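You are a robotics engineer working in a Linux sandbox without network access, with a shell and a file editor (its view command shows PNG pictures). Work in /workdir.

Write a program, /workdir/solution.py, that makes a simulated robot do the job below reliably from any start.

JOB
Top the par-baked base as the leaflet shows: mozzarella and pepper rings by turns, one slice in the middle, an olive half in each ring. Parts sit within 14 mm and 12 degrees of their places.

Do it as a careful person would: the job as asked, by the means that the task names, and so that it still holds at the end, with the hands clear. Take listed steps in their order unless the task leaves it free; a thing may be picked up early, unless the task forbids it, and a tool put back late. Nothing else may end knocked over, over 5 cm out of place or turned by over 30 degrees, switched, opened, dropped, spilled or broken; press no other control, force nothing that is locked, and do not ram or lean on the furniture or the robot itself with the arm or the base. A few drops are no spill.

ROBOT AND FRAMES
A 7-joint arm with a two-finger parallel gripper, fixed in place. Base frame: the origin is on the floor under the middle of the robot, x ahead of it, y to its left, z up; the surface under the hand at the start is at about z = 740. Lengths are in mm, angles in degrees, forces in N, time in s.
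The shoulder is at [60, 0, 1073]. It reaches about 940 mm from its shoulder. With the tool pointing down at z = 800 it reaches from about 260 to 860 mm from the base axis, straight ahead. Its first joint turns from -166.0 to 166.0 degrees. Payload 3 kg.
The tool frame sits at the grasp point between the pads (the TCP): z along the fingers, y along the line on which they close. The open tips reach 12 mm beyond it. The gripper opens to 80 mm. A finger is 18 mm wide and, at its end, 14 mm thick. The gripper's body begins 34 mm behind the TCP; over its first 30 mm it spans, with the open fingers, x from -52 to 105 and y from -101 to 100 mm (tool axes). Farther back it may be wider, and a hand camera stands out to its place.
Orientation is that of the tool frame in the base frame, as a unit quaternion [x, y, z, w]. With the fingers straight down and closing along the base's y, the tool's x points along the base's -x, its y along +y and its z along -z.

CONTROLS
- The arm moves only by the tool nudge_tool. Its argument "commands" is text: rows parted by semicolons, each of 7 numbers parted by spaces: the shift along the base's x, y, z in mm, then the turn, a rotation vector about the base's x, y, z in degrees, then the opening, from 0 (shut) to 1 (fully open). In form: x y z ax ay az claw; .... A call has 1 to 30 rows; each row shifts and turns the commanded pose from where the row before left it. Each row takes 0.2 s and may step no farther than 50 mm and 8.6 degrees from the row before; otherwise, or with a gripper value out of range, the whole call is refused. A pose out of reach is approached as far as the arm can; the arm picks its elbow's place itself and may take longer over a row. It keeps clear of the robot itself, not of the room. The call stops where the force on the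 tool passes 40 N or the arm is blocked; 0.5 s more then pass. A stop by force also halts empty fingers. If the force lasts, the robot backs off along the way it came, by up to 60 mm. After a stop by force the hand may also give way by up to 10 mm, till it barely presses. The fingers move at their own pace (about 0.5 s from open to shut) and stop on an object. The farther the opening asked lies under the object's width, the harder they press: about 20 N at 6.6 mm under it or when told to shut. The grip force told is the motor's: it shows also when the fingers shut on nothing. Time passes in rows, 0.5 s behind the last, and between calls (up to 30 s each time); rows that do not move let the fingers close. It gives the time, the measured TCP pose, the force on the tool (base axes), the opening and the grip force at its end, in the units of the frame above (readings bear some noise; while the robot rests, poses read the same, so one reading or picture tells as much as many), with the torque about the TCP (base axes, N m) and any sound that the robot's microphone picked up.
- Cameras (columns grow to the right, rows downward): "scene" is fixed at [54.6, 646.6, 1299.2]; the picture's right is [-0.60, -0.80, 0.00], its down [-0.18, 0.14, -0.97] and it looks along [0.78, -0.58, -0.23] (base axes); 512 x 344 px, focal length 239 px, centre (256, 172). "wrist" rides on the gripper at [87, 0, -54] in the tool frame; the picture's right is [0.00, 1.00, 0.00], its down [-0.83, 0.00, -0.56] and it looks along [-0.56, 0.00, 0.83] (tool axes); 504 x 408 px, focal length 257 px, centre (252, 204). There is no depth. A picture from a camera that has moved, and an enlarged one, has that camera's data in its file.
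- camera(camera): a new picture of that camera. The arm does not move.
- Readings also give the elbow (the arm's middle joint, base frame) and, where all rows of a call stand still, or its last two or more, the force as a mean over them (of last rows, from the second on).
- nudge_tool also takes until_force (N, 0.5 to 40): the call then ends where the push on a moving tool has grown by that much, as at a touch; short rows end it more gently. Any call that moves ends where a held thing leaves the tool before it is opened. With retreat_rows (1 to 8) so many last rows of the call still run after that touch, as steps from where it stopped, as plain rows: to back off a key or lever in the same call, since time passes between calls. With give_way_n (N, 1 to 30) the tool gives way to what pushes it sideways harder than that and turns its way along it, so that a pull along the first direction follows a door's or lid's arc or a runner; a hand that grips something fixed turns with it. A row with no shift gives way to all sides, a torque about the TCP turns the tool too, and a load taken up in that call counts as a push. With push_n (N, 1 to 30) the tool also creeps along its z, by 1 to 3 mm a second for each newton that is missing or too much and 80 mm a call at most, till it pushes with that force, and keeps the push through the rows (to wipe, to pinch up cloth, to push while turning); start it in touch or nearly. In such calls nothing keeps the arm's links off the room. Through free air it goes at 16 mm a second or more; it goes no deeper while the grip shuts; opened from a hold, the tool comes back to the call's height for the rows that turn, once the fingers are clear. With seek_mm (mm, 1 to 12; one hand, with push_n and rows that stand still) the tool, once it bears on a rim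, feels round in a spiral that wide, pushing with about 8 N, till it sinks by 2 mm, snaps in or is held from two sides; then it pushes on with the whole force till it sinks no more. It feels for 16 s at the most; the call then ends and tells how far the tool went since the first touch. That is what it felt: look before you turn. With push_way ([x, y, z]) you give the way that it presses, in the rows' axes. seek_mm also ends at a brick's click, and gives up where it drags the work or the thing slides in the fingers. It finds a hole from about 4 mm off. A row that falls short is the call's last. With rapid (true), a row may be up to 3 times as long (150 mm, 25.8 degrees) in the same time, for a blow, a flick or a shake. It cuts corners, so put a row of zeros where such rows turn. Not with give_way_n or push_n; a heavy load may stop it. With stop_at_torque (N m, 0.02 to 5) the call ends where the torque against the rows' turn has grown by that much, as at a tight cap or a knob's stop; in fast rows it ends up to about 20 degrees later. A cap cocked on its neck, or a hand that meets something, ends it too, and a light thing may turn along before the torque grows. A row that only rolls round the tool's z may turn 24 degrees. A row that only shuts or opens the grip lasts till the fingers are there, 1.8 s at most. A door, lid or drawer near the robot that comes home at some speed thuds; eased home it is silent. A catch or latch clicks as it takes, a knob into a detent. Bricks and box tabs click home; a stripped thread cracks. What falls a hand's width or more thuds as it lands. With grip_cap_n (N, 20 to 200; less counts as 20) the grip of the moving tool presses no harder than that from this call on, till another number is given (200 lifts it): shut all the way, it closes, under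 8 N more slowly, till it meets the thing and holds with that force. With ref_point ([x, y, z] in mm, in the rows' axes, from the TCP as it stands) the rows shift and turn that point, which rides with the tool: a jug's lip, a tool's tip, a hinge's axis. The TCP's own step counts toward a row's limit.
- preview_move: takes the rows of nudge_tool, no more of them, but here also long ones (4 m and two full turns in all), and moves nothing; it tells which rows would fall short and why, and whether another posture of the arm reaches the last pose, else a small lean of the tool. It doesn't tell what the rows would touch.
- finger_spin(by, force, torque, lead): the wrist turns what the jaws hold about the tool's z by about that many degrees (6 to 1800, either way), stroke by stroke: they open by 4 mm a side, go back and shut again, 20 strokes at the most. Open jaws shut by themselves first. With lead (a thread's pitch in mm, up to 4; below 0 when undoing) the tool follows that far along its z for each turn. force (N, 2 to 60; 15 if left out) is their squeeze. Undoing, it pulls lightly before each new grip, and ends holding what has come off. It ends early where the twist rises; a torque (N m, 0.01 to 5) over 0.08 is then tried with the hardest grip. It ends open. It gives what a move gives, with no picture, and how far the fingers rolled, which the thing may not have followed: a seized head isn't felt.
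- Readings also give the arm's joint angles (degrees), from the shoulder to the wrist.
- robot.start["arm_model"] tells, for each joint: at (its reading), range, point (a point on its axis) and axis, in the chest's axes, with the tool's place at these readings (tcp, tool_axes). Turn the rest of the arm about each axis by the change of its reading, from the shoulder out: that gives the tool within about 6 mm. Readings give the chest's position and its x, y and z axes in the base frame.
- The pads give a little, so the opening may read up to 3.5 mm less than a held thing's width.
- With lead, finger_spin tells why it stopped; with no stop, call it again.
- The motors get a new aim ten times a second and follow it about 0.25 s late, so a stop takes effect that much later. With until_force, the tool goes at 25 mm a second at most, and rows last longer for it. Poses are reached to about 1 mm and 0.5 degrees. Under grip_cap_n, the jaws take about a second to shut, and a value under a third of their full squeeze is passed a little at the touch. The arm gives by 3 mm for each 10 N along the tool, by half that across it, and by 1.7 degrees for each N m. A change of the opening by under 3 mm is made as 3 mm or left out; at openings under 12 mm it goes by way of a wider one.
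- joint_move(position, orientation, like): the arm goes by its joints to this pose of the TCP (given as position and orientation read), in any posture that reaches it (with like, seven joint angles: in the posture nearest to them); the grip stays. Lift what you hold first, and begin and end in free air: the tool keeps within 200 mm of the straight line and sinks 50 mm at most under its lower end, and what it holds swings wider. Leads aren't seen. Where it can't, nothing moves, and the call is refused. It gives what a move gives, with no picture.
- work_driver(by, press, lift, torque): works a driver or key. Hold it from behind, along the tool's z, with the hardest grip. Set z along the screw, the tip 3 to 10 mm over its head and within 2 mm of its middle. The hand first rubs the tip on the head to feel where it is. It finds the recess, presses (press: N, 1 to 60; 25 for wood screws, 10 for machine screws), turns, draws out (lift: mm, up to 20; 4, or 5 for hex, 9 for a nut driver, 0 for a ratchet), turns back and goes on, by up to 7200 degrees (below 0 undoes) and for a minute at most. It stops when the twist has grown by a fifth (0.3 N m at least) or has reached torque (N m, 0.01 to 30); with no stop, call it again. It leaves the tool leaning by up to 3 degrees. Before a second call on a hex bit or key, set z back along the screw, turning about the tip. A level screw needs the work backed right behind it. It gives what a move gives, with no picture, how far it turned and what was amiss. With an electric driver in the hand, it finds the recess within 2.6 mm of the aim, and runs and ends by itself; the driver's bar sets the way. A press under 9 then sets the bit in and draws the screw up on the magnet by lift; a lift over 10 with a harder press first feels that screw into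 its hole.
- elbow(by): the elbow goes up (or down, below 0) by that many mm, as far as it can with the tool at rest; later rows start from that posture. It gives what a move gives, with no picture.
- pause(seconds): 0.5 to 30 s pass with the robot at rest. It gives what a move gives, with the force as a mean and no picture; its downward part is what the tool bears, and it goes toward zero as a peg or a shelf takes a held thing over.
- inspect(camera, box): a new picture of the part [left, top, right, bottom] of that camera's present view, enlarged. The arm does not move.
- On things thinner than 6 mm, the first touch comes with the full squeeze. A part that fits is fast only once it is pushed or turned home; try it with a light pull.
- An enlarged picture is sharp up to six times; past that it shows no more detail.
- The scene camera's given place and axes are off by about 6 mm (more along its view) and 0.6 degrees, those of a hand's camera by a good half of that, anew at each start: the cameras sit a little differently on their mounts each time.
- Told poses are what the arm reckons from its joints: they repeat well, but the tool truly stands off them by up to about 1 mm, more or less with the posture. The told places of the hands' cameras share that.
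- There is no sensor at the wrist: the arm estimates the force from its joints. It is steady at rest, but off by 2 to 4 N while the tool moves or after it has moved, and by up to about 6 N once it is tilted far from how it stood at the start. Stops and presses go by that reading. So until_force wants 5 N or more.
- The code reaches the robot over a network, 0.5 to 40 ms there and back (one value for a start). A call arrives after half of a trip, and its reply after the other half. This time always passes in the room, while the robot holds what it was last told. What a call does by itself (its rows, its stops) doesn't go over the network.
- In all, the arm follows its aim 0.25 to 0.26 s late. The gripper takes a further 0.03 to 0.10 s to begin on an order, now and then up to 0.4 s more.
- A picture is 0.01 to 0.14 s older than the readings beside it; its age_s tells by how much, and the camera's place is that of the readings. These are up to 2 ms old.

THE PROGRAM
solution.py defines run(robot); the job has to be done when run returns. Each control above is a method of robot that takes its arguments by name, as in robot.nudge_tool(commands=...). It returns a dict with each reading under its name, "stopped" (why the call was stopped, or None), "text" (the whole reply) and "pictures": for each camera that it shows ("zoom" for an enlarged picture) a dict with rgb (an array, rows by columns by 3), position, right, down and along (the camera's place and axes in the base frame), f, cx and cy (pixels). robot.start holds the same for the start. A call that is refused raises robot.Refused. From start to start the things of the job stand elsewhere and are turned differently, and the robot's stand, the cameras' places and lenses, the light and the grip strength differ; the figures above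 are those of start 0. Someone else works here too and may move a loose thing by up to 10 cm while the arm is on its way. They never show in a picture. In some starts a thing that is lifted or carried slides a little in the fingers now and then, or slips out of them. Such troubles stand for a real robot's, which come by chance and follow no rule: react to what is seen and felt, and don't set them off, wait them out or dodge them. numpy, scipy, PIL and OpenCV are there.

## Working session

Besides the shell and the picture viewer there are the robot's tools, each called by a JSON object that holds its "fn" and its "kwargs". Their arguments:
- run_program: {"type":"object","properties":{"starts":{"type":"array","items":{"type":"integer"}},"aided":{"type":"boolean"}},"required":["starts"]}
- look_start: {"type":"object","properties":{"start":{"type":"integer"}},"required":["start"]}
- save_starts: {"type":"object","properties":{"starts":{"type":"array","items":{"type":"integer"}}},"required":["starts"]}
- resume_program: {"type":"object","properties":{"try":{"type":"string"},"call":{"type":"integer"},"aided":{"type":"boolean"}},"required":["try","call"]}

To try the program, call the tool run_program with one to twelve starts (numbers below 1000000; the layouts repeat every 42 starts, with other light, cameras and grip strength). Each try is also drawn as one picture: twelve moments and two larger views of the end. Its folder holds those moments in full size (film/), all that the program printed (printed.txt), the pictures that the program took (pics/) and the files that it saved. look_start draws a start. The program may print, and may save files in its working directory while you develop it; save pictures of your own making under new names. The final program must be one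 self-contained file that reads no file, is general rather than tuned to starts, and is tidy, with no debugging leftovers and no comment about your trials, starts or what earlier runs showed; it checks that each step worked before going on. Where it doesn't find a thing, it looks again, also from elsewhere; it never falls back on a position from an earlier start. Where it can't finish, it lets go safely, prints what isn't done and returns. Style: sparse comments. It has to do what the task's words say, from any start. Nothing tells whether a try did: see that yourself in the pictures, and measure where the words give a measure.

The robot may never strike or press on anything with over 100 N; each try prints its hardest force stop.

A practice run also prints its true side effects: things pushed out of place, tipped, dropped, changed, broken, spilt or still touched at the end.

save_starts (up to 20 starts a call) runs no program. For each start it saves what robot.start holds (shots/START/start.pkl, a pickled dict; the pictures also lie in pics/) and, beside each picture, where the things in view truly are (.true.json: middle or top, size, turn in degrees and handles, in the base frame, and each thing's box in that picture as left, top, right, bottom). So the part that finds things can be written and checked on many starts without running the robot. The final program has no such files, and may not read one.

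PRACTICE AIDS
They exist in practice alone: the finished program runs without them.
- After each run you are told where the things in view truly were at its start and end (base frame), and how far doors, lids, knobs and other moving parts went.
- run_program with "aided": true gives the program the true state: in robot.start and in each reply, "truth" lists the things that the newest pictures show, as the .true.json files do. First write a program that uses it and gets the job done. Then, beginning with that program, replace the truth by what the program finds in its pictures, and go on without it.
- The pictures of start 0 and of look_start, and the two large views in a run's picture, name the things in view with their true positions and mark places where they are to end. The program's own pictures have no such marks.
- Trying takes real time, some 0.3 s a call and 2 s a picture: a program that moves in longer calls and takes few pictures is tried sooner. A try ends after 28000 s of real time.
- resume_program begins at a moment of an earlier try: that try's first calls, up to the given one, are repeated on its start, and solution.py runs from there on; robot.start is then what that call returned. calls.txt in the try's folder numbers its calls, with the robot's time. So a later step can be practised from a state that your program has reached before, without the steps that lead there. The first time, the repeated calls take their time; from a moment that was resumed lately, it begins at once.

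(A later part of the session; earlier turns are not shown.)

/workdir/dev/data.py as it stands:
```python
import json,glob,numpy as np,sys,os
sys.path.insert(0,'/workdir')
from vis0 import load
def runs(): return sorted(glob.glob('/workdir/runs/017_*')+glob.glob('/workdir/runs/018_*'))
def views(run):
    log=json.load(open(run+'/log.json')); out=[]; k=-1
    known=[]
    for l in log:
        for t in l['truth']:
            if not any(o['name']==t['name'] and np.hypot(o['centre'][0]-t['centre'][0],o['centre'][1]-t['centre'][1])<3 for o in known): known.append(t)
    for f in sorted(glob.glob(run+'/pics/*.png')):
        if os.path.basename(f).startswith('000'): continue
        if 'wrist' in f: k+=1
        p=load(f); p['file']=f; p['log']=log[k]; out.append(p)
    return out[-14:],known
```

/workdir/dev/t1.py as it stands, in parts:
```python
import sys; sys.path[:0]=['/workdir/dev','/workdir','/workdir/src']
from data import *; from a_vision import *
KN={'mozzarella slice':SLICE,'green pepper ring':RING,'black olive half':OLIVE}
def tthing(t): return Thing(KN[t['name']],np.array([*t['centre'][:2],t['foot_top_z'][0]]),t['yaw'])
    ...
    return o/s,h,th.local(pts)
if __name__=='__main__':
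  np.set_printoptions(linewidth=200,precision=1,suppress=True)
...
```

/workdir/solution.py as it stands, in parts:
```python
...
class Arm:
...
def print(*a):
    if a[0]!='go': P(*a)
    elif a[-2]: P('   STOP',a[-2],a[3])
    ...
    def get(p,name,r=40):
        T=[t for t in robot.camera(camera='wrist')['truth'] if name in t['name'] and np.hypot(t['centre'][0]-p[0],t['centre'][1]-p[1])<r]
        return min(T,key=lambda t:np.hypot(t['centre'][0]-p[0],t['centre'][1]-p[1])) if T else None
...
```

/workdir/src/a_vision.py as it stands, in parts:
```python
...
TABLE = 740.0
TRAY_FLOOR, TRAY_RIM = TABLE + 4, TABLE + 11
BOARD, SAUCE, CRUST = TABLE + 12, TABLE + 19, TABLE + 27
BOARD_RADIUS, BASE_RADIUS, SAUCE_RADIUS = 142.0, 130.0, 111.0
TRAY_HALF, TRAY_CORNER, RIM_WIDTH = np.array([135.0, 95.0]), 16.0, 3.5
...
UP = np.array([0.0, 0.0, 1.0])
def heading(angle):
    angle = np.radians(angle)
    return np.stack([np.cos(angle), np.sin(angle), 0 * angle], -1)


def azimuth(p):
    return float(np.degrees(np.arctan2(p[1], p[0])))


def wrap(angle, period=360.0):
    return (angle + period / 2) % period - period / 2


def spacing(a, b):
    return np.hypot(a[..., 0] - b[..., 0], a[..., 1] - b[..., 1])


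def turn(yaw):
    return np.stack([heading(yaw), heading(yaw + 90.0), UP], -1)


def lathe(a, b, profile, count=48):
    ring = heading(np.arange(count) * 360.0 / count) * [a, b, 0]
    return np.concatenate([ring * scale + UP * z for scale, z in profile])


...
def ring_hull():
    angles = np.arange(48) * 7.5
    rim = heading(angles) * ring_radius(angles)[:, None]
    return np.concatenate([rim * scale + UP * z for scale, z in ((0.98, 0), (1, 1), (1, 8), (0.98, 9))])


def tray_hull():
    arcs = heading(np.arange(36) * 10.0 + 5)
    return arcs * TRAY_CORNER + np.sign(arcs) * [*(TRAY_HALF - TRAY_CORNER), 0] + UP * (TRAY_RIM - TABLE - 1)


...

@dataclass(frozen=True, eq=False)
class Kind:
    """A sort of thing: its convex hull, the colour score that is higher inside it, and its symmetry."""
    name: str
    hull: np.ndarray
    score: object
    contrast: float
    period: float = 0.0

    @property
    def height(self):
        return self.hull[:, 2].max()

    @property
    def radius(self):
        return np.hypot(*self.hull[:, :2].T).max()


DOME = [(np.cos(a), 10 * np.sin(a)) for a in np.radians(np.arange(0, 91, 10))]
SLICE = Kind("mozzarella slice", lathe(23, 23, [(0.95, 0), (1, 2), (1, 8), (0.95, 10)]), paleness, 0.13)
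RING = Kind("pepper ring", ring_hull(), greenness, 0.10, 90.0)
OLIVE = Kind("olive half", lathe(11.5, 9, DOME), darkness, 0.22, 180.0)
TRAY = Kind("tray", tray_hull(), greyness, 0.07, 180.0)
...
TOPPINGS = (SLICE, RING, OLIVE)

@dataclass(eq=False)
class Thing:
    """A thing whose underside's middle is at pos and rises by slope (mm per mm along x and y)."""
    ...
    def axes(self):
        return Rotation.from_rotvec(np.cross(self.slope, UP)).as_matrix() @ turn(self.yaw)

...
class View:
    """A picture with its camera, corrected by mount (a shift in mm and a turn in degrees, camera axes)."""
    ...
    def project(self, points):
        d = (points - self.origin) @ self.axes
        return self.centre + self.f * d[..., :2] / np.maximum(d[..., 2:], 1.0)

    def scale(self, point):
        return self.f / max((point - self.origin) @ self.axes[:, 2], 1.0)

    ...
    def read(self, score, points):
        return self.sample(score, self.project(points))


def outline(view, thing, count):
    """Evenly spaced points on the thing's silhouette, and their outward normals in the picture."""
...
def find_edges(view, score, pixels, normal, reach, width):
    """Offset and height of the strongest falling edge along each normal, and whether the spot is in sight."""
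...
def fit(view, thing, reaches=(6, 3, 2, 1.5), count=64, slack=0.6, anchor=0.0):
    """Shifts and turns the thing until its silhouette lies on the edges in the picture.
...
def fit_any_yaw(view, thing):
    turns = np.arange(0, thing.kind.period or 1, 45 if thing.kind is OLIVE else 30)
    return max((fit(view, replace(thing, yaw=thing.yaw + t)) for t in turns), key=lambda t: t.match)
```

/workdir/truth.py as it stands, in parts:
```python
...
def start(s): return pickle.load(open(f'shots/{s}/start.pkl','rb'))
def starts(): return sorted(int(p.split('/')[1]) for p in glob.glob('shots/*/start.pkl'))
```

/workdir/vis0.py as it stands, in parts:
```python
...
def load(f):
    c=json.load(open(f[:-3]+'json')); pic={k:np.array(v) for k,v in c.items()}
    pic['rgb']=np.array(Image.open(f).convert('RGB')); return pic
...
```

View /tmp/m.png

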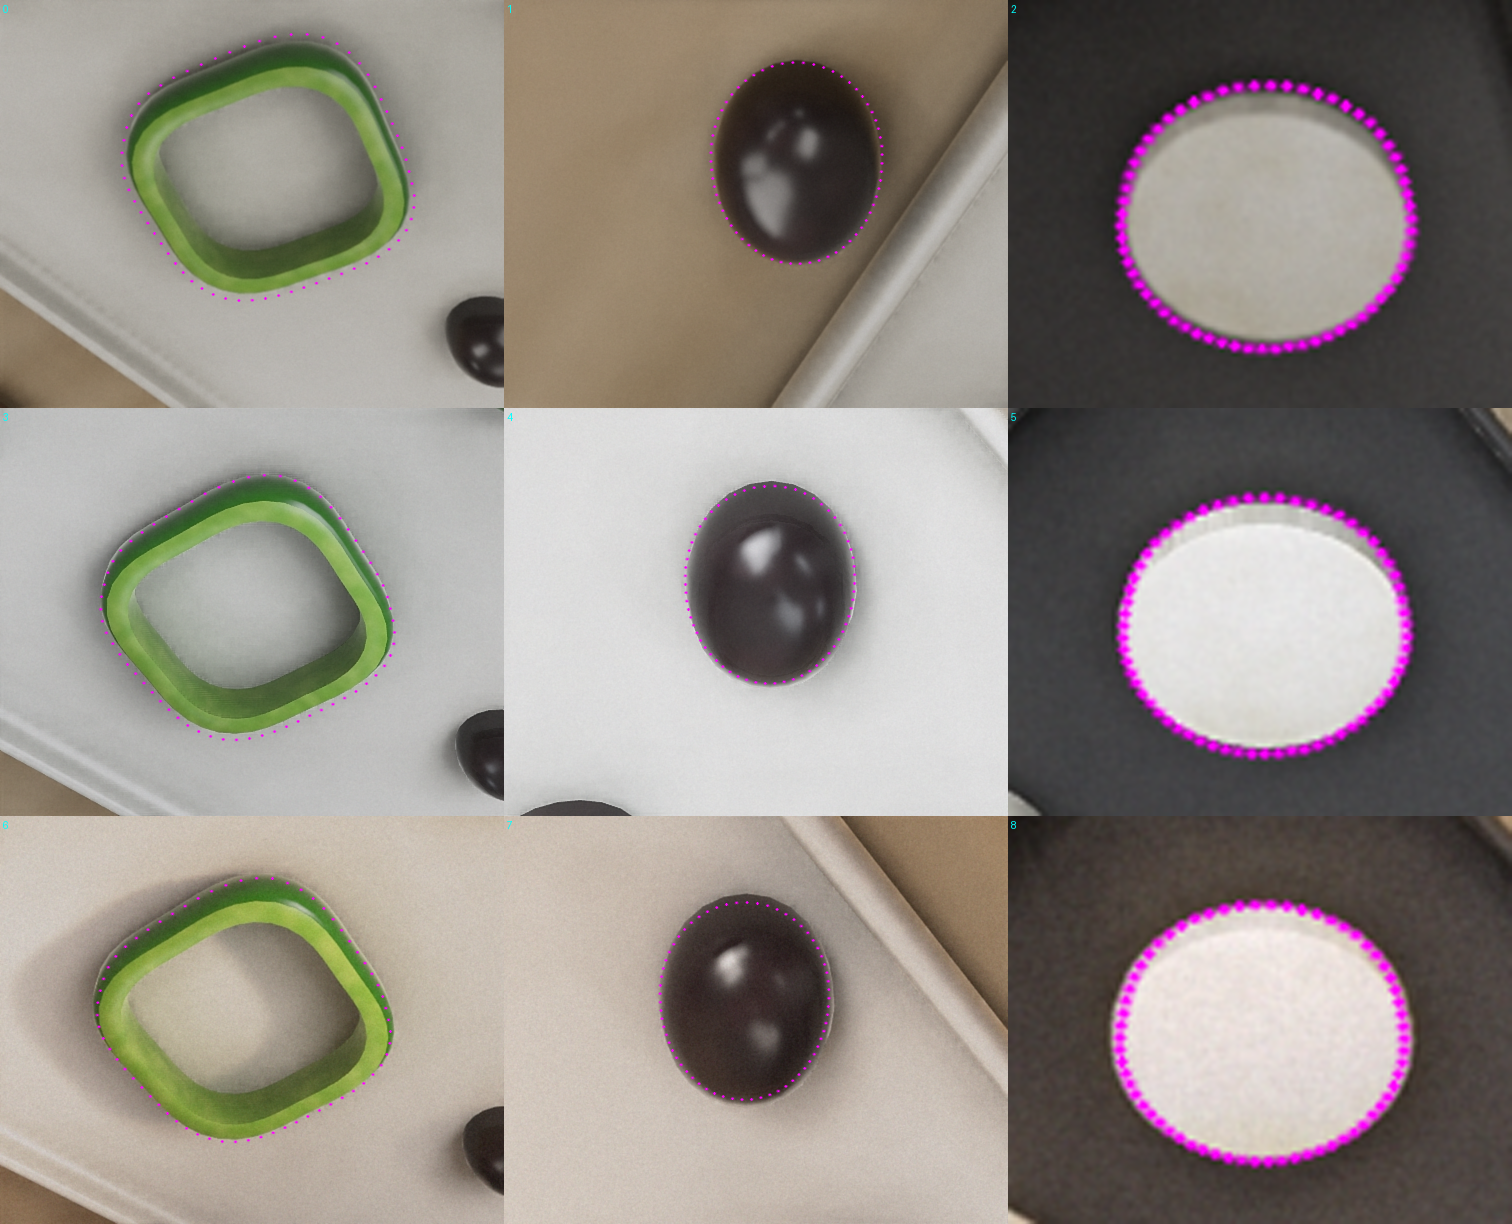

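```bash
cd /workdir; cat > dev/t3.py <<'EOF'
from t1 import *
import a_vision as A
def fingers(p,q,w):
    R=Rotation.from_quat(q); out=[]
    for s in(1,-1):
        for xs,ys,zs in (((-10.5,10.5),(-0.5,16),(-10,13.5)),):
            out.append(np.array(p)+R.apply([[x,s*(w/2+y),z] for x in xs for y in ys for z in zs]))
        pts=[[x,s*(w/2+y),z] for z,xs,ys in((-6,(-11,11),(6,19)),(-36,(-14,14),(12,30))) for x in xs for y in ys]
        out.append(np.array(p)+R.apply(pts))
    return out
def mk(pic,mount=np.zeros(6)): l=pic['log']; return View(pic,mount,fingers(l['tcp'],l['q'],l['opening']))
def calibrate(obs):
    # obs: (picture, id, pixel, z, weight)
    ids=sorted({o[1] for o in obs}); x0=np.zeros(6+2*len(ids))
    for o in obs: x0[6+2*ids.index(o[1]):][:2]=o[5]
    def res(x):
        vs={}; out=[x[:6]/[4,4,4,.4,.4,.4]]
        for pic,i,px,z,w,_ in obs:
            if id(pic) not in vs: vs[id(pic)]=View(pic,x[:6])
            k=6+2*ids.index(i); out.append((vs[id(pic)].project(np.array([x[k],x[k+1],z]))-px)*w)
        return np.concatenate(out)
    r=least_squares(res,x0,loss='soft_l1',f_scale=1.5)
    return r.x[:6],np.sqrt(np.mean(r.fun[6:]**2))
def observe(V,K,kinds,idx,mount):
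    obs=[]
    for i in idx:
        v=mk(V[i],mount)
        for j,t in enumerate(K):
            if KN.get(t['name']) not in kinds: continue
            t=tthing(t); u=v.project(t.pos)
            if not(20<u[0]<484 and 20<u[1]<390): continue
            f=fit(v,fit(v,t,(10,6,3)))
            if f.match>.7:
                c=f.pos+UP*5; obs.append((V[i],j,v.project(c),c[2],1/(0.5+0.4*v.scale(c)),c[:2]))
    return obs
if __name__=='__main__':
  np.set_printoptions(linewidth=200,precision=1,suppress=True)
  import pickle; M={}
  E={k.name:[] for k in TOPPINGS}
  for r in runs():
    V,K=views(r); m=np.zeros(6)
    for it in range(2):
        obs=observe(V,K,(SLICE,RING),(0,1,10,11,12,13),m); m,rms=calibrate(obs)
    m2,_=calibrate(observe(V,K,(SLICE,RING),(0,1,2,4,6,7,8,10,11,12,13),m)); M[r]=m2
    s=''
    for kind,idx in((OLIVE,(3,5)),(RING,(6,7,9)),(SLICE,(11,12,13))):
      for i in idx:
        v=mk(V[i],m); T=[tthing(t) for t in K if KN.get(t['name']) is kind]
        t=min(T,key=lambda t:np.linalg.norm(v.project(t.pos)-[252,204]))
        f=fit(v,fit_any_yaw(v,t)); e=f.pos-t.pos; fw=np.cross(UP,v.axes[:,0])
        E[kind.name].append([e@fw,e@v.axes[:,0],wrap(f.yaw-t.yaw,kind.period or 1),f.match,f.swell])
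    print(r[-7:],len(obs),'%.2f'%rms,m[:3],(m[3:]*10),m2[:3],m2[3:]*10)
  for k,e in E.items(): e=np.array(e); print(k,e.mean(0).round(2).tolist(),e.std(0).round(2).tolist(),abs(e).max(0).round(2).tolist())
  pickle.dump(M,open('mounts.pkl','wb'))
EOF
cd dev; time python3 t3.py
```

```text
start21 24 0.20 [-0.5 -0.4  2. ] [2.1 1.  0.1] [-0.3 -1.5  2.2] [ 0.2  0.8 -0.3]
_start4 26 0.27 [-2.6  3.8 -2.4] [-1.  -2.   0.8] [-2.6  3.3 -2.2] [-1.8 -2.4  0.4]
_start6 28 0.23 [-0.7  2.6  1. ] [ 0.2 -2.7  1.3] [-0.7  2.2  1.2] [-0.2 -2.6  1.4]
_start1 28 0.29 [0.  4.8 6.1] [-0.5  2.6 -1.3] [-0.   4.5  6.4] [-1.   3.  -1.6]
start12 26 0.22 [ 1.1  1.6 -0.3] [ 0.  -4.8 -0.6] [ 1.2  1.5 -0.2] [ 0.2 -5.  -0.4]
start13 25 0.26 [2.4 0.2 3.9] [0.1 3.5 2.7] [ 2.5 -0.4  4.3] [-0.7  3.1  2.7]
start14 24 0.26 [1.5 0.3 6.2] [-0.5 -1.1  1.5] [ 1.6 -0.1  6.4] [-1.1 -1.2  1.4]
start15 25 0.21 [ 2.3  0.8 -4.6] [ 0.9 -3.3  0.6] [ 2.5  0.5 -4.8] [ 0.3 -3.8  0.9]
start18 27 0.26 [ 2.4 -1.9  4. ] [-1.6  4.6  2. ] [ 2.4 -2.5  4.2] [-2.7  4.7  1.9]
start20 28 0.24 [ 2.9 -5.  -4. ] [ 1.  -2.2 -1.3] [ 2.9 -5.6 -4.1] [-0.1 -2.2 -1.4]
start24 25 0.26 [0.6 0.8 4.3] [-1.5 -1.6  1. ] [0.9 0.2 4.1] [-2.6 -2.   0.9]
start33 26 0.38 [-0.3 -2.5  4.6] [ 3.2 -2.2  0.6] [-0.3 -3.2  4.7] [ 1.6 -1.9  0.3]
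start37 28 0.22 [ 2.5 -1.1  5.2] [-1.  -0.3  1. ] [ 2.7 -1.4  5.2] [-1.5 -0.6  0.9]
start41 27 0.21 [-0.4 -1.6  0.2] [ 2.  -2.1  0.3] [-0.3 -2.2  0.6] [ 0.9 -2.3 -0. ]
_start9 26 0.30 [1.5 1.8 3.7] [-0.8  1.8  2. ] [1.6 1.6 3.9] [-0.8  1.6  2.1]
mozzarella slice [0.09, -0.04, 0.0, 0.98, 0.1] [1.02, 1.06, 0.0, 0.03, 0.14] [1.87, 2.57, 0.0, 1.0, 0.39]
pepper ring [-0.69, -0.12, -0.0, 0.91, -0.68] [1.06, 0.99, 1.46, 0.09, 0.17] [2.66, 1.99, 3.71, 1.0, 0.95]
olive half [-1.31, -0.25, -0.83, 0.91, -0.06] [0.89, 1.07, 1.99, 0.09, 0.13] [2.72, 1.78, 4.69, 1.0, 0.39]
real	0m16.027s
user	0m16.104s
sys	0m0.108s
```

```bash
cd /workdir/dev; cat > t4.py <<'EOF'
from t3 import *
import pickle
from scipy.optimize import minimize
M=pickle.load(open('mounts.pkl','rb'))
def olive(x):
    a,b,h,e,z0=x
    return lathe(a,b,[(1,0)]+[(abs(np.cos(t))**e,z0+(h-z0)*np.sin(t)) for t in np.radians(np.arange(0,91,10))])
def ring(x):
    r,p,z0,z1,top=x; an=np.arange(48)*7.5
    rad=r/np.sum(np.abs(heading(an+45.)[:,:2])**p,-1)**(1/p); rim=heading(an)*rad[:,None]
    return np.concatenate([rim*s+UP*z for s,z in((1,z0),(1,z1-2),(top,z1))])
def slc(x):
    r,z0,z1=x; return lathe(r,r,[(1,z0),(1,z1)])
for kind,mkh,x0,sg in((OLIVE,olive,[11.5,9,10,1,0.5],[1,1,1,.3,1]),(RING,ring,[22.3,3.3,2,9,.98],[1,1,2,1,.03]),(SLICE,slc,[23,1,9.5],[1,1,1])):
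    D=[]
    for r in runs():
        V,K=views(r)
        for i in {OLIVE:(2,3,4,5,6,7,8,9),RING:(6,7,8,9),SLICE:(11,12,13)}[kind]:
            v=mk(V[i],M[r])
            for t in K:
                if KN.get(t['name']) is not kind: continue
                t=tthing(t); u=v.project(t.pos)
                if not(60<u[0]<444 and 60<u[1]<300) or np.linalg.norm(t.pos-v.origin)>230: continue
                f=fit(v,fit(v,t))
                if f.match<.7 or f.seen<1: continue
                pts,n=outline(v,f,32); px=v.project(pts); s=v.scale(f.pos)
                o,h,_=find_edges(v,kind.score,px,n,max(1.5,1.5*s),max(1.3,.5*s))
                D.append((v,t,px+o[:,None]*n,n,h>kind.contrast,s))
    def res(x):
        H=mkh(x); out=[(x-x0)/sg]
        for v,t,e,n,ok,s in D:
            P=t.pos+H@t.axes().T; px=v.project(P); k=np.argmax(px@n.T,axis=0); d=np.sum((e-px[k])*n,1)/s
            J=np.stack([np.sum((v.project(P[k]+m)-px[k])*n,1)/s for m in(heading(0.),heading(90.),np.cross(UP,P[k]-t.pos)/kind.radius)],1)
            w=ok/.3; A=np.vstack([J*w[:,None],np.diag([1/1.,1/1.,1/(np.radians(.7)*kind.radius)])]); b=np.append(d*w,[0,0,0])
            out.append(b-A@np.linalg.lstsq(A,b,rcond=None)[0])
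        return np.concatenate(out)
    r=least_squares(res,x0,loss='soft_l1',diff_step=1e-3,max_nfev=10)
    print(kind.name,len(D),r.x.round(2),np.std(res(np.array(x0,float)))*.3,np.std(r.fun)*.3)
EOF
time python3 t4.py
```

```text
olive half 201 [10.87  8.27 10.36  1.18  3.65] 0.3099538283172884 0.23192248487846526
pepper ring 128 [21.9   3.3   2.24  7.26  1.03] 0.3806156208734753 0.23405140901824598
mozzarella slice 91 [23.13  1.68  7.94] 0.5454484128061522 0.49363531198435034
real	0m12.434s
user	0m12.259s
sys	0m0.344s
```

```bash
cd /workdir; python3 - <<'EOF'
s=open('src/a_vision.py').read()
a=s.index('@dataclass(frozen=True, eq=False)'); b=s.index('@dataclass(eq=False)')
s=s[:a]+'''@dataclass(frozen=True, eq=False)
class Kind:
    """A sort of thing: its hull as it shows, a colour score that is higher inside it, and its symmetry."""
    name: str
    radius: float
    height: float
    hull: np.ndarray
    score: object
    contrast: float
    period: float = 0.0


DOME = [(1, 0)] + [(abs(np.cos(a)) ** 1.15, 3.5 + 6.7 * np.sin(a)) for a in np.radians(np.arange(0, 91, 10))]
SLICE = Kind("mozzarella slice", 23, 10, lathe(23.1, 23.1, [(1, 1.6), (1, 8)]), paleness, 0.11)
RING = Kind("pepper ring", 26, 9, ring_hull(), greenness, 0.08, 90.0)
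OLIVE = Kind("olive half", 11.5, 10, lathe(10.95, 8.35, DOME), darkness, 0.2, 180.0)
TRAY = Kind("tray", 135, 11, tray_hull(), greyness, 0.06, 180.0)
BASE = Kind("base", SAUCE_RADIUS, 0, lathe(SAUCE_RADIUS, SAUCE_RADIUS, [(1, 1.5)], 96), redness, 0.1)
TOPPINGS = (SLICE, RING, OLIVE)


'''+s[b:]
s=s.replace("((0.98, 0), (1, 1), (1, 8), (0.98, 9))","((0.965, 2.2), (0.99, 7.4))")
open('src/a_vision.py','w').write(s)
EOF
cat > src/b_world.py <<'EOF'


def grid(centre, yaw, half_x, half_y, pitch):
    """Level points round centre; rows run along yaw, columns to its left."""
    x, y = (np.arange(-int(half / pitch), int(half / pitch) + 1) * pitch for half in (half_x, half_y))
    return centre + x[:, None, None] * heading(float(yaw)) + y[None, :, None] * heading(yaw + 90.0)


def area_mean(image, mask):
    """Mean of the image's known values under the mask at every place, and the share that is known."""
    known, kernel = np.isfinite(image).astype(np.float32), (mask / mask.sum()).astype(np.float32)
    total, share = (cv2.filter2D(a, -1, kernel, borderType=cv2.BORDER_CONSTANT)
                    for a in (np.nan_to_num(image).astype(np.float32), known))
    return total / np.maximum(share, 1e-3), share


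def find_base(view):
    """The sauce disc, wherever within reach it is, or None."""
    points = grid(UP * SAUCE, 0.0, 1050, 1050, 5)
    red = np.clip((view.read(redness, points) - 0.2) / 0.15, 0, 1)
    red[(points - view.origin) @ view.axes[:, 2] < 30] = np.nan
    r = np.linalg.norm(grid(np.zeros(3), 0.0, 150, 150, 5), axis=-1)
    inside, share = area_mean(red, r < SAUCE_RADIUS - 5)
    outside, _ = area_mean(red, (r > SAUCE_RADIUS + 12) & (r < 150))
    rating = (inside - 1.5 * outside) * np.sqrt(np.clip(share, 0, 1)) * (np.hypot(*points.T[:2]).T < 900)
    best = np.unravel_index(np.argmax(rating), rating.shape)
    if rating[best] < 0.35:
        return None
    return fit_base(view, Thing(BASE, points[best]))


def fit_base(view, base):
    return fit(view, base, (25, 10, 6, 5), 96, slack=3.0, anchor=0.05)


def find_leaflet(view, base):
    """The way that the leaflet faces away from the base, and a point on its foot, or None."""
    best = (0.0, 0.0, 0.0)
    for angles in (np.arange(-35, 35.1, 1.0), np.arange(-1, 1.1, 0.25)):
        for yaw in angles + (best[1] if best[0] else azimuth(base.pos)):
            middle = base.pos * [1, 1, 0] + UP * TABLE + 200 * heading(yaw)
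            strip = view.read(greyness, grid(middle, yaw, 56, 160, 2))
            rise = np.clip(np.nan_to_num(strip[4:] - strip[:-4]), -0.12, 0.12).mean(axis=1)
            rise -= np.clip(np.nan_to_num(strip[4:] - strip[:-4]), -0.12, 0.12).std(axis=1) * 0.3
            first = np.argmax(rise * np.linspace(1, 0.7, len(rise)))
            best = max(best, (rise[first], yaw, 148.0 + 2 * first))
    if best[0] < 0.02:
        return None
    return best[1], base.pos + best[2] * heading(best[1])


def find_tray(view, centre, yaw):
    """The tray that lies near centre, turned roughly by yaw, or None."""
    x, y, _ = np.abs(grid(np.zeros(3), 0.0, 150, 111, 3)).transpose(2, 0, 1)
    depth = np.maximum(x - TRAY_HALF[0], y - TRAY_HALF[1])
    best = (-np.inf,)
    for angle in yaw + np.arange(-40, 41, 4.0):
        points = grid(centre * [1, 1, 0] + UP * TRAY_RIM, angle, 290, 250, 3)
        grey = view.read(greyness, points)
        grey = np.clip(grey - np.nanmedian(grey), -0.1, 0.25)
        inside, share = area_mean(grey, (depth < -1) & (depth > -14))
        rating = (inside - area_mean(grey, (depth > 1) & (depth < 12))[0]) * (share > 0.5) * share
        at = np.unravel_index(np.argmax(rating), rating.shape)
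        best = max(best, (rating[at], angle, tuple(points[at][:2])))
    tray = fit(view, Thing(TRAY, np.array([*best[2], TABLE]), best[1]), (9, 5, 3, 2), 160)
    return tray if tray.match > 0.45 else None
EOF
cat > dev/build.py <<'EOF'
import glob,re,sys
s=''.join(open(f).read() for f in sorted(glob.glob('/workdir/src/[a-z]_*.py')))
open('/workdir/dev/sol.py','w').write(s)
if len(sys.argv)>1:
    if sys.argv[1]=='final': s=''.join(l for l in s.splitlines(True) if not l.rstrip().endswith('#T'))
    open('/workdir/solution.py','w').write(s)
EOF
cd dev; python3 build.py; sed -i 's/from a_vision import \*/from sol import */' t1.py; sed -i '/import a_vision/d' t3.py; python3 t3.py | tail -3
cat > t5.py <<'EOF'
from t3 import *
import pickle,truth,time
M=pickle.load(open('mounts.pkl','rb')); L=pickle.load(open('layouts.pkl','rb'))
np.set_printoptions(linewidth=200,precision=1,suppress=True)
out=[]
for s in truth.starts():
    st=truth.start(s); b=[t for t in L[s%42] if 'base' in t['name']]
    r=[find_base(View(st['pictures'][c],hidden_by=fingers(st['position'],st['orientation'],80) if c=='wrist' else ())) for c in('scene','wrist')]
    ref=np.array(b[0]['centre']) if b else r[0].pos
    out.append('%d:'%s+'|'.join('None' if x is None else '%.0f m%.2f'%(spacing(x.pos,ref),x.match) for x in r))
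print(*out,sep='  ')
for r in runs():
    V,K=views(r); b=[t for t in K if 'base' in t['name']][0]; v=mk(V[0],M[r]); t0=time.time()
    B=find_base(v); ang=b['yaw']+90; s='%s base %s m%.2f sw%.1f'%(r[-7:],((B.pos-b['centre'])@turn(ang))[:2],B.match,B.swell)
    lf=find_leaflet(v,B); lt=[t for t in K if 'leaf' in t['name']]
    s+=' leaf %.1f (%s) %.0f'%(lf[0]-ang,lt and lt[0]['yaw']+90-ang,spacing(lf[1],B.pos)) if lf else ' noleaf'
    for i,nm,sg in((1,'white',-1),(10,'black',1)):
        tr=[t for t in K if nm+' tray' in t['name']][0]
        T=find_tray(mk(V[i],M[r]),B.pos+sg*275*heading(ang+90),ang)
        s+=' | '+('None' if T is None else '%s %.1f m%.2f sw%.1f'%((T.pos-tr['centre'])[:2],wrap(T.yaw-tr['yaw']-90,180),T.match,T.swell))
    print(s,'%.1fs'%(time.time()-t0))
EOF
python3 t5.py
```

```text
mozzarella slice [0.07, 0.02, 0.0, 0.97, 0.04] [1.01, 1.04, 0.0, 0.04, 0.13] [1.93, 2.43, 0.0, 1.0, 0.32]
pepper ring [0.05, -0.06, 0.07, 0.95, 0.04] [1.04, 1.0, 0.5, 0.06, 0.13] [2.09, 1.96, 1.1, 1.0, 0.44]
olive half [-0.11, -0.22, -0.63, 0.96, 0.08] [0.86, 1.05, 1.19, 0.07, 0.06] [1.7, 1.77, 3.54, 1.0, 0.17]

start21 base [-0.2  0.9] m1.00 sw1.2 leaf 2.1 (1.0) 168 | [-0.8 -0.1] -0.4 m1.00 sw1.3 | None 0.5s
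_start4 base [ 1.7 -1.4] m1.00 sw1.1 leaf 2.5 (1.0) 168 | [ 1.5 -1.2] -0.3 m0.99 sw0.9 | [ 0.9 -0.4] -0.0 m0.71 sw-2.1 0.5s
_start6 base [-0.5  0.4] m1.00 sw1.2 leaf -1.8 (0.0) 176 | [-0.4 -0.1] -0.1 m1.00 sw1.2 | [-1.6  0.2] -0.3 m0.95 sw-1.8 0.5s
_start1 base [ 0.1 -1.2] m1.00 sw1.3 leaf -1.4 (0.0) 176 | [-0.5 -1.7] 0.2 m1.00 sw0.9 | None 0.5s
start12 base [-0.5  1.2] m1.00 sw1.5 leaf 2.0 (1.0) 164 | [-0.7  1.1] -0.2 m1.00 sw0.6 | [-1.4  1.4] 0.2 m0.94 sw-1.5 0.5s
start13 base [ 1.9 -0.6] m1.00 sw1.8 leaf 0.1 (0.0) 178 | [1.  1.1] 0.1 m1.00 sw0.6 | [1.1 0.9] 0.5 m1.00 sw-1.0 0.5s
start14 base [ 1.  -0.9] m1.00 sw1.5 leaf 1.0 (0.0) 176 | [ 1.1 -1.4] -0.0 m1.00 sw0.9 | [-0.1  0.8] -0.8 m0.58 sw-2.3 0.5s
start15 base [ 1.1 -0.5] m1.00 sw1.0 leaf 0.7 (0.0) 176 | [ 0.4 -0.7] -0.4 m1.00 sw1.1 | None 0.5s
start18 base [ 0.4 -1.5] m1.00 sw1.3 leaf 0.1 (0.0) 174 | [ 0.1 -2.1] -0.1 m1.00 sw0.8 | [-1.9  0.2] -0.2 m0.69 sw-2.4 0.5s
start20 base [ 0.5 -1.3] m1.00 sw1.2 leaf -1.4 (0.0) 176 | [-0.1 -1.1] -0.0 m1.00 sw0.9 | [-0.5 -1.1] -0.2 m0.69 sw-2.2 0.5s
start24 base [1.1 0.2] m1.00 sw1.4 leaf 1.3 (1.0) 168 | [ 1.1 -0.2] -0.4 m1.00 sw0.9 | None 0.5s
start33 base [ 1.8 -0.8] m1.00 sw1.4 leaf 1.2 (0.0) 176 | [ 1.  -1.3] -0.3 m1.00 sw0.9 | None 0.5s
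start37 base [-0.   0.8] m1.00 sw1.5 leaf -1.4 (0.0) 178 | [-0.3  1.3] 0.0 m0.98 sw0.5 | [0.6 0. ] -0.3 m0.71 sw-0.2 0.5s
start41 base [0.5 1.6] m1.00 sw1.8 leaf -0.6 (-2.0) 172 | [-0.1  1.6] -0.4 m1.00 sw0.7 | [0.6 0.9] -0.3 m0.79 sw-0.5 0.5s
_start9 base [-0.2 -2. ] m1.00 sw1.2 leaf 0.2 (0.0) 176 | [-0.4 -2.1] 0.0 m1.00 sw1.1 | [ 0.3 -2.5] -0.3 m0.96 sw-1.7 0.5s
```

```bash
cd /workdir; python3 - <<'EOF'
s=open('src/a_vision.py').read()
s=s.replace('''TRAY = Kind("tray", 135, 11, tray_hull(), greyness, 0.06, 180.0)''','''TRAYS = (Kind("white tray", 135, 11, tray_hull(), greyness, 0.06, 180.0),
         Kind("black tray", 135, 11, tray_hull(), darkness, 0.14, 180.0))''')
s=s.replace("BOARD_RADIUS, BASE_RADIUS, SAUCE_RADIUS = 142.0, 130.0, 111.0","BOARD_RADIUS, BASE_RADIUS, SAUCE_RADIUS = 142.0, 130.0, 112.0")
open('src/a_vision.py','w').write(s)
s=open('src/b_world.py').read()
a=s.index('def find_leaflet')
s=s[:a]+'''def find_leaflet(view, base):
    """The direction in which the leaflet stands behind the base, and a point on its foot, or None."""
    centre, best = base.pos * [1, 1, 0] + UP * (TABLE + 1), (0.015, None, None)
    for yaw in azimuth(base.pos) + np.arange(-35, 35.1, 1.0):
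        strip = view.read(greyness, grid(centre + 200 * heading(yaw), yaw, 56, 160, 2))
        rise = np.clip(np.nan_to_num(strip[3:] - strip[:-3]), -0.12, 0.12)
        rise = (rise.mean(axis=1) - 0.3 * rise.std(axis=1)) * np.linspace(1, 0.7, len(rise))
        if rise.max() > best[0]:
            best = (rise.max(), yaw, 147.0 + 2 * np.argmax(rise))
    _, yaw, distance = best
    if yaw is None:
        return None
    across = np.arange(-170, 171, 4.0)
    for reach in (8, 3):
        points = centre + distance * heading(yaw) + across[:, None] * heading(yaw + 90)
        toward = view.project(points - heading(yaw)) - view.project(points)
        px = np.linalg.norm(toward, axis=1)
        offset, height, _ = find_edges(view, greyness, view.project(points), toward / px[:, None], reach, 1.5)
        line = least_squares(lambda k: (k[0] + k[1] * across / 100 - offset / px) * (height > 0.05),
                             [0.0, 0.0], loss="soft_l1", f_scale=0.5).x
        distance, yaw = distance - line[0], yaw + np.degrees(line[1] / 100)
    return yaw, centre + distance * heading(yaw)


def fit_tray(view, tray, reaches=(9, 5, 3, 2), anchor=0.0):
    return fit(view, tray, reaches, 160, slack=1.0, anchor=anchor)


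def find_tray(view, centre, yaw):
    """The tray that lies near centre, turned roughly by yaw, or None."""
    x, y, _ = np.abs(grid(np.zeros(3), 0.0, 150, 111, 3)).transpose(2, 0, 1)
    depth = np.maximum(x - TRAY_HALF[0], y - TRAY_HALF[1])
    found = []
    for kind in TRAYS:
        best = (-np.inf,)
        for angle in yaw + np.arange(-40, 41, 4.0):
            points = grid(centre * [1, 1, 0] + UP * TRAY_RIM, angle, 290, 250, 3)
            score = view.read(kind.score, points)
            score = np.clip(score - np.nanmedian(score), -2 * kind.contrast, 5 * kind.contrast)
            inside, share = area_mean(score, (depth < -1) & (depth > -14))
            rating = (inside - area_mean(score, (depth > 1) & (depth < 12))[0]) * (share > 0.5) * share
            at = np.unravel_index(np.argmax(rating), rating.shape)
            best = max(best, (rating[at], angle, tuple(points[at][:2])))
        found.append(fit_tray(view, Thing(kind, np.array([*best[2], TABLE]), best[1])))
    white, black = found
    tray = black if black.match > 0.7 or black.match > white.match else white
    return tray if tray.match > 0.5 else None
'''
open('src/b_world.py','w').write(s)
s=open('dev/t5.py').read()
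s=s.replace("out=[]","out=[]; os.chdir('/workdir')").replace("m%.2f sw%.1f'%((T.pos","m%.2f sw%.1f '%((T.pos").replace("T.match,T.swell))","T.match,T.swell)+T.kind.name[0])")
open('dev/t5.py','w').write(s)
EOF
cd dev; python3 build.py; python3 t5.py
```

```text
0:2 m1.00|1 m0.88  1:22 m1.00|7 m1.00  2:13 m1.00|8 m0.47  3:21 m1.00|9 m1.00  4:14 m1.00|6 m0.36  5:6 m1.00|2 m1.00  6:16 m1.00|None  7:0 m1.00|7 m0.70  8:8 m1.00|3 m1.00  9:2 m1.00|5 m0.74  10:4 m1.00|4 m0.93  11:0 m1.00|6 m0.38  12:7 m1.00|4 m0.77  13:24 m0.95|3 m0.41  14:15 m1.00|2 m1.00  15:5 m1.00|4 m0.80  16:27 m0.90|5 m0.40  17:7 m1.00|2 m1.00  18:18 m1.00|14 m0.80  19:0 m1.00|2 m0.57  20:3 m1.00|9 m0.68  21:16 m1.00|3 m0.97  22:0 m1.00|19 m0.42  23:0 m1.00|6 m0.97  24:10 m1.00|1 m0.84  25:6 m1.00|6 m1.00  26:10 m1.00|4 m0.84  27:0 m1.00|9 m0.76  28:18 m1.00|8 m0.85  29:8 m1.00|6 m1.00  30:10 m1.00|1 m1.00  31:7 m1.00|3 m1.00  32:11 m1.00|6 m1.00  33:12 m1.00|7 m1.00  34:17 m1.00|5 m0.80  35:4 m1.00|1 m1.00  36:12 m1.00|6 m0.98  37:11 m1.00|6 m0.77  38:0 m1.00|14 m0.81  39:0 m1.00|6 m0.52  40:16 m1.00|2 m0.95  41:5 m1.00|7 m0.81  42:14 m1.00|2 m1.00  43:13 m1.00|4 m1.00  44:24 m1.00|3 m1.00  45:8 m1.00|4 m0.84  46:11 m1.00|2 m0.79  47:5 m1.00|2 m1.00  84:7 m1.00|3 m1.00  85:None|7 m0.95  86:12 m1.00|4 m0.88  87:10 m1.00|7 m1.00  126:30 m1.00|7 m0.78  127:26 m1.00|6 m1.00  1000:13 m1.00|6 m1.00  1001:14 m1.00|8 m0.80  1002:14 m1.00|6 m0.85  1003:28 m1.00|7 m0.95
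start21 base [-0.   0.9] m1.00 sw0.2 leaf 0.9 (1.0) 167 | [-0.8 -0.1] -0.4 m1.00 sw1.3 w | [-1.3  1.1] 0.2 m1.00 sw-1.2 b 0.9s
_start4 base [ 1.8 -1.3] m1.00 sw0.1 leaf 1.3 (1.0) 168 | [ 1.5 -1.2] -0.3 m1.00 sw0.9 w | [ 1.9 -0.2] -0.1 m1.00 sw-1.3 b 0.9s
_start6 base [-0.3  0.4] m1.00 sw0.2 leaf -0.0 (0.0) 174 | [-0.4 -0.1] -0.1 m1.00 sw1.2 w | [-1.5  0.7] -0.4 m1.00 sw-1.2 b 0.9s
_start1 base [ 0.3 -1.2] m1.00 sw0.3 leaf 0.1 (0.0) 177 | [-0.5 -1.7] 0.2 m1.00 sw0.9 w | [ 0.7 -1. ] -0.1 m1.00 sw-1.1 b 0.9s
start12 base [-0.4  1.2] m1.00 sw0.5 leaf 1.7 (1.0) 166 | [-0.7  1.1] -0.2 m1.00 sw0.6 w | [-0.9  2. ] -0.1 m1.00 sw-1.0 b 0.9s
start13 base [ 2.1 -0.5] m1.00 sw0.9 leaf 0.0 (0.0) 175 | [0.9 1. ] 0.1 m1.00 sw0.6 w | [0.9 1.6] 0.3 m1.00 sw-0.9 b 0.9s
start14 base [ 1.1 -0.9] m1.00 sw0.5 leaf -0.1 (0.0) 176 | [ 1.  -1.4] -0.0 m1.00 sw0.9 w | [ 1.2 -0. ] -0.7 m1.00 sw-0.6 b 0.9s
start15 base [ 1.2 -0.5] m1.00 sw0.0 leaf 0.3 (0.0) 173 | [ 0.4 -0.7] -0.4 m1.00 sw1.1 w | [1.2 1.4] -0.3 m0.99 sw-0.9 b 0.9s
start18 base [ 0.5 -1.6] m1.00 sw0.4 leaf -0.1 (0.0) 175 | [ 0.1 -2.1] -0.1 m1.00 sw0.8 w | [ 0.3 -0.8] -0.1 m1.00 sw-1.0 b 0.9s
start20 base [ 0.7 -1.3] m1.00 sw0.2 leaf -0.1 (0.0) 175 | [-0.1 -1.1] -0.0 m1.00 sw0.9 w | [ 0.3 -1.2] -0.2 m0.99 sw-1.4 b 0.9s
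start24 base [1.3 0.3] m1.00 sw0.4 leaf 0.9 (1.0) 170 | [ 1.1 -0.2] -0.4 m1.00 sw0.9 w | [1.4 1.4] -0.5 m1.00 sw-0.7 b 0.9s
start33 base [ 1.9 -0.8] m1.00 sw0.5 leaf 0.0 (0.0) 175 | [ 1.  -1.3] -0.3 m1.00 sw0.9 w | [ 1.9 -0.7] -0.4 m1.00 sw-1.4 b 0.9s
start37 base [0.1 0.8] m1.00 sw0.6 leaf 0.1 (0.0) 177 | [-0.4  1.3] -0.0 m0.99 sw0.6 w | [-0.2  2. ] -0.0 m1.00 sw-1.0 b 0.9s
start41 base [0.6 1.7] m1.00 sw0.9 leaf -1.5 (-2.0) 171 | [-0.2  1.6] -0.4 m1.00 sw0.7 w | [-0.6  1.7] -0.4 m1.00 sw-0.8 b 0.9s
_start9 base [-0. -2.] m1.00 sw0.2 leaf -0.0 (0.0) 175 | [-0.4 -2.1] 0.0 m1.00 sw1.1 w | [ 0.8 -2.2] -0.4 m1.00 sw-1.3 b 0.9s
```

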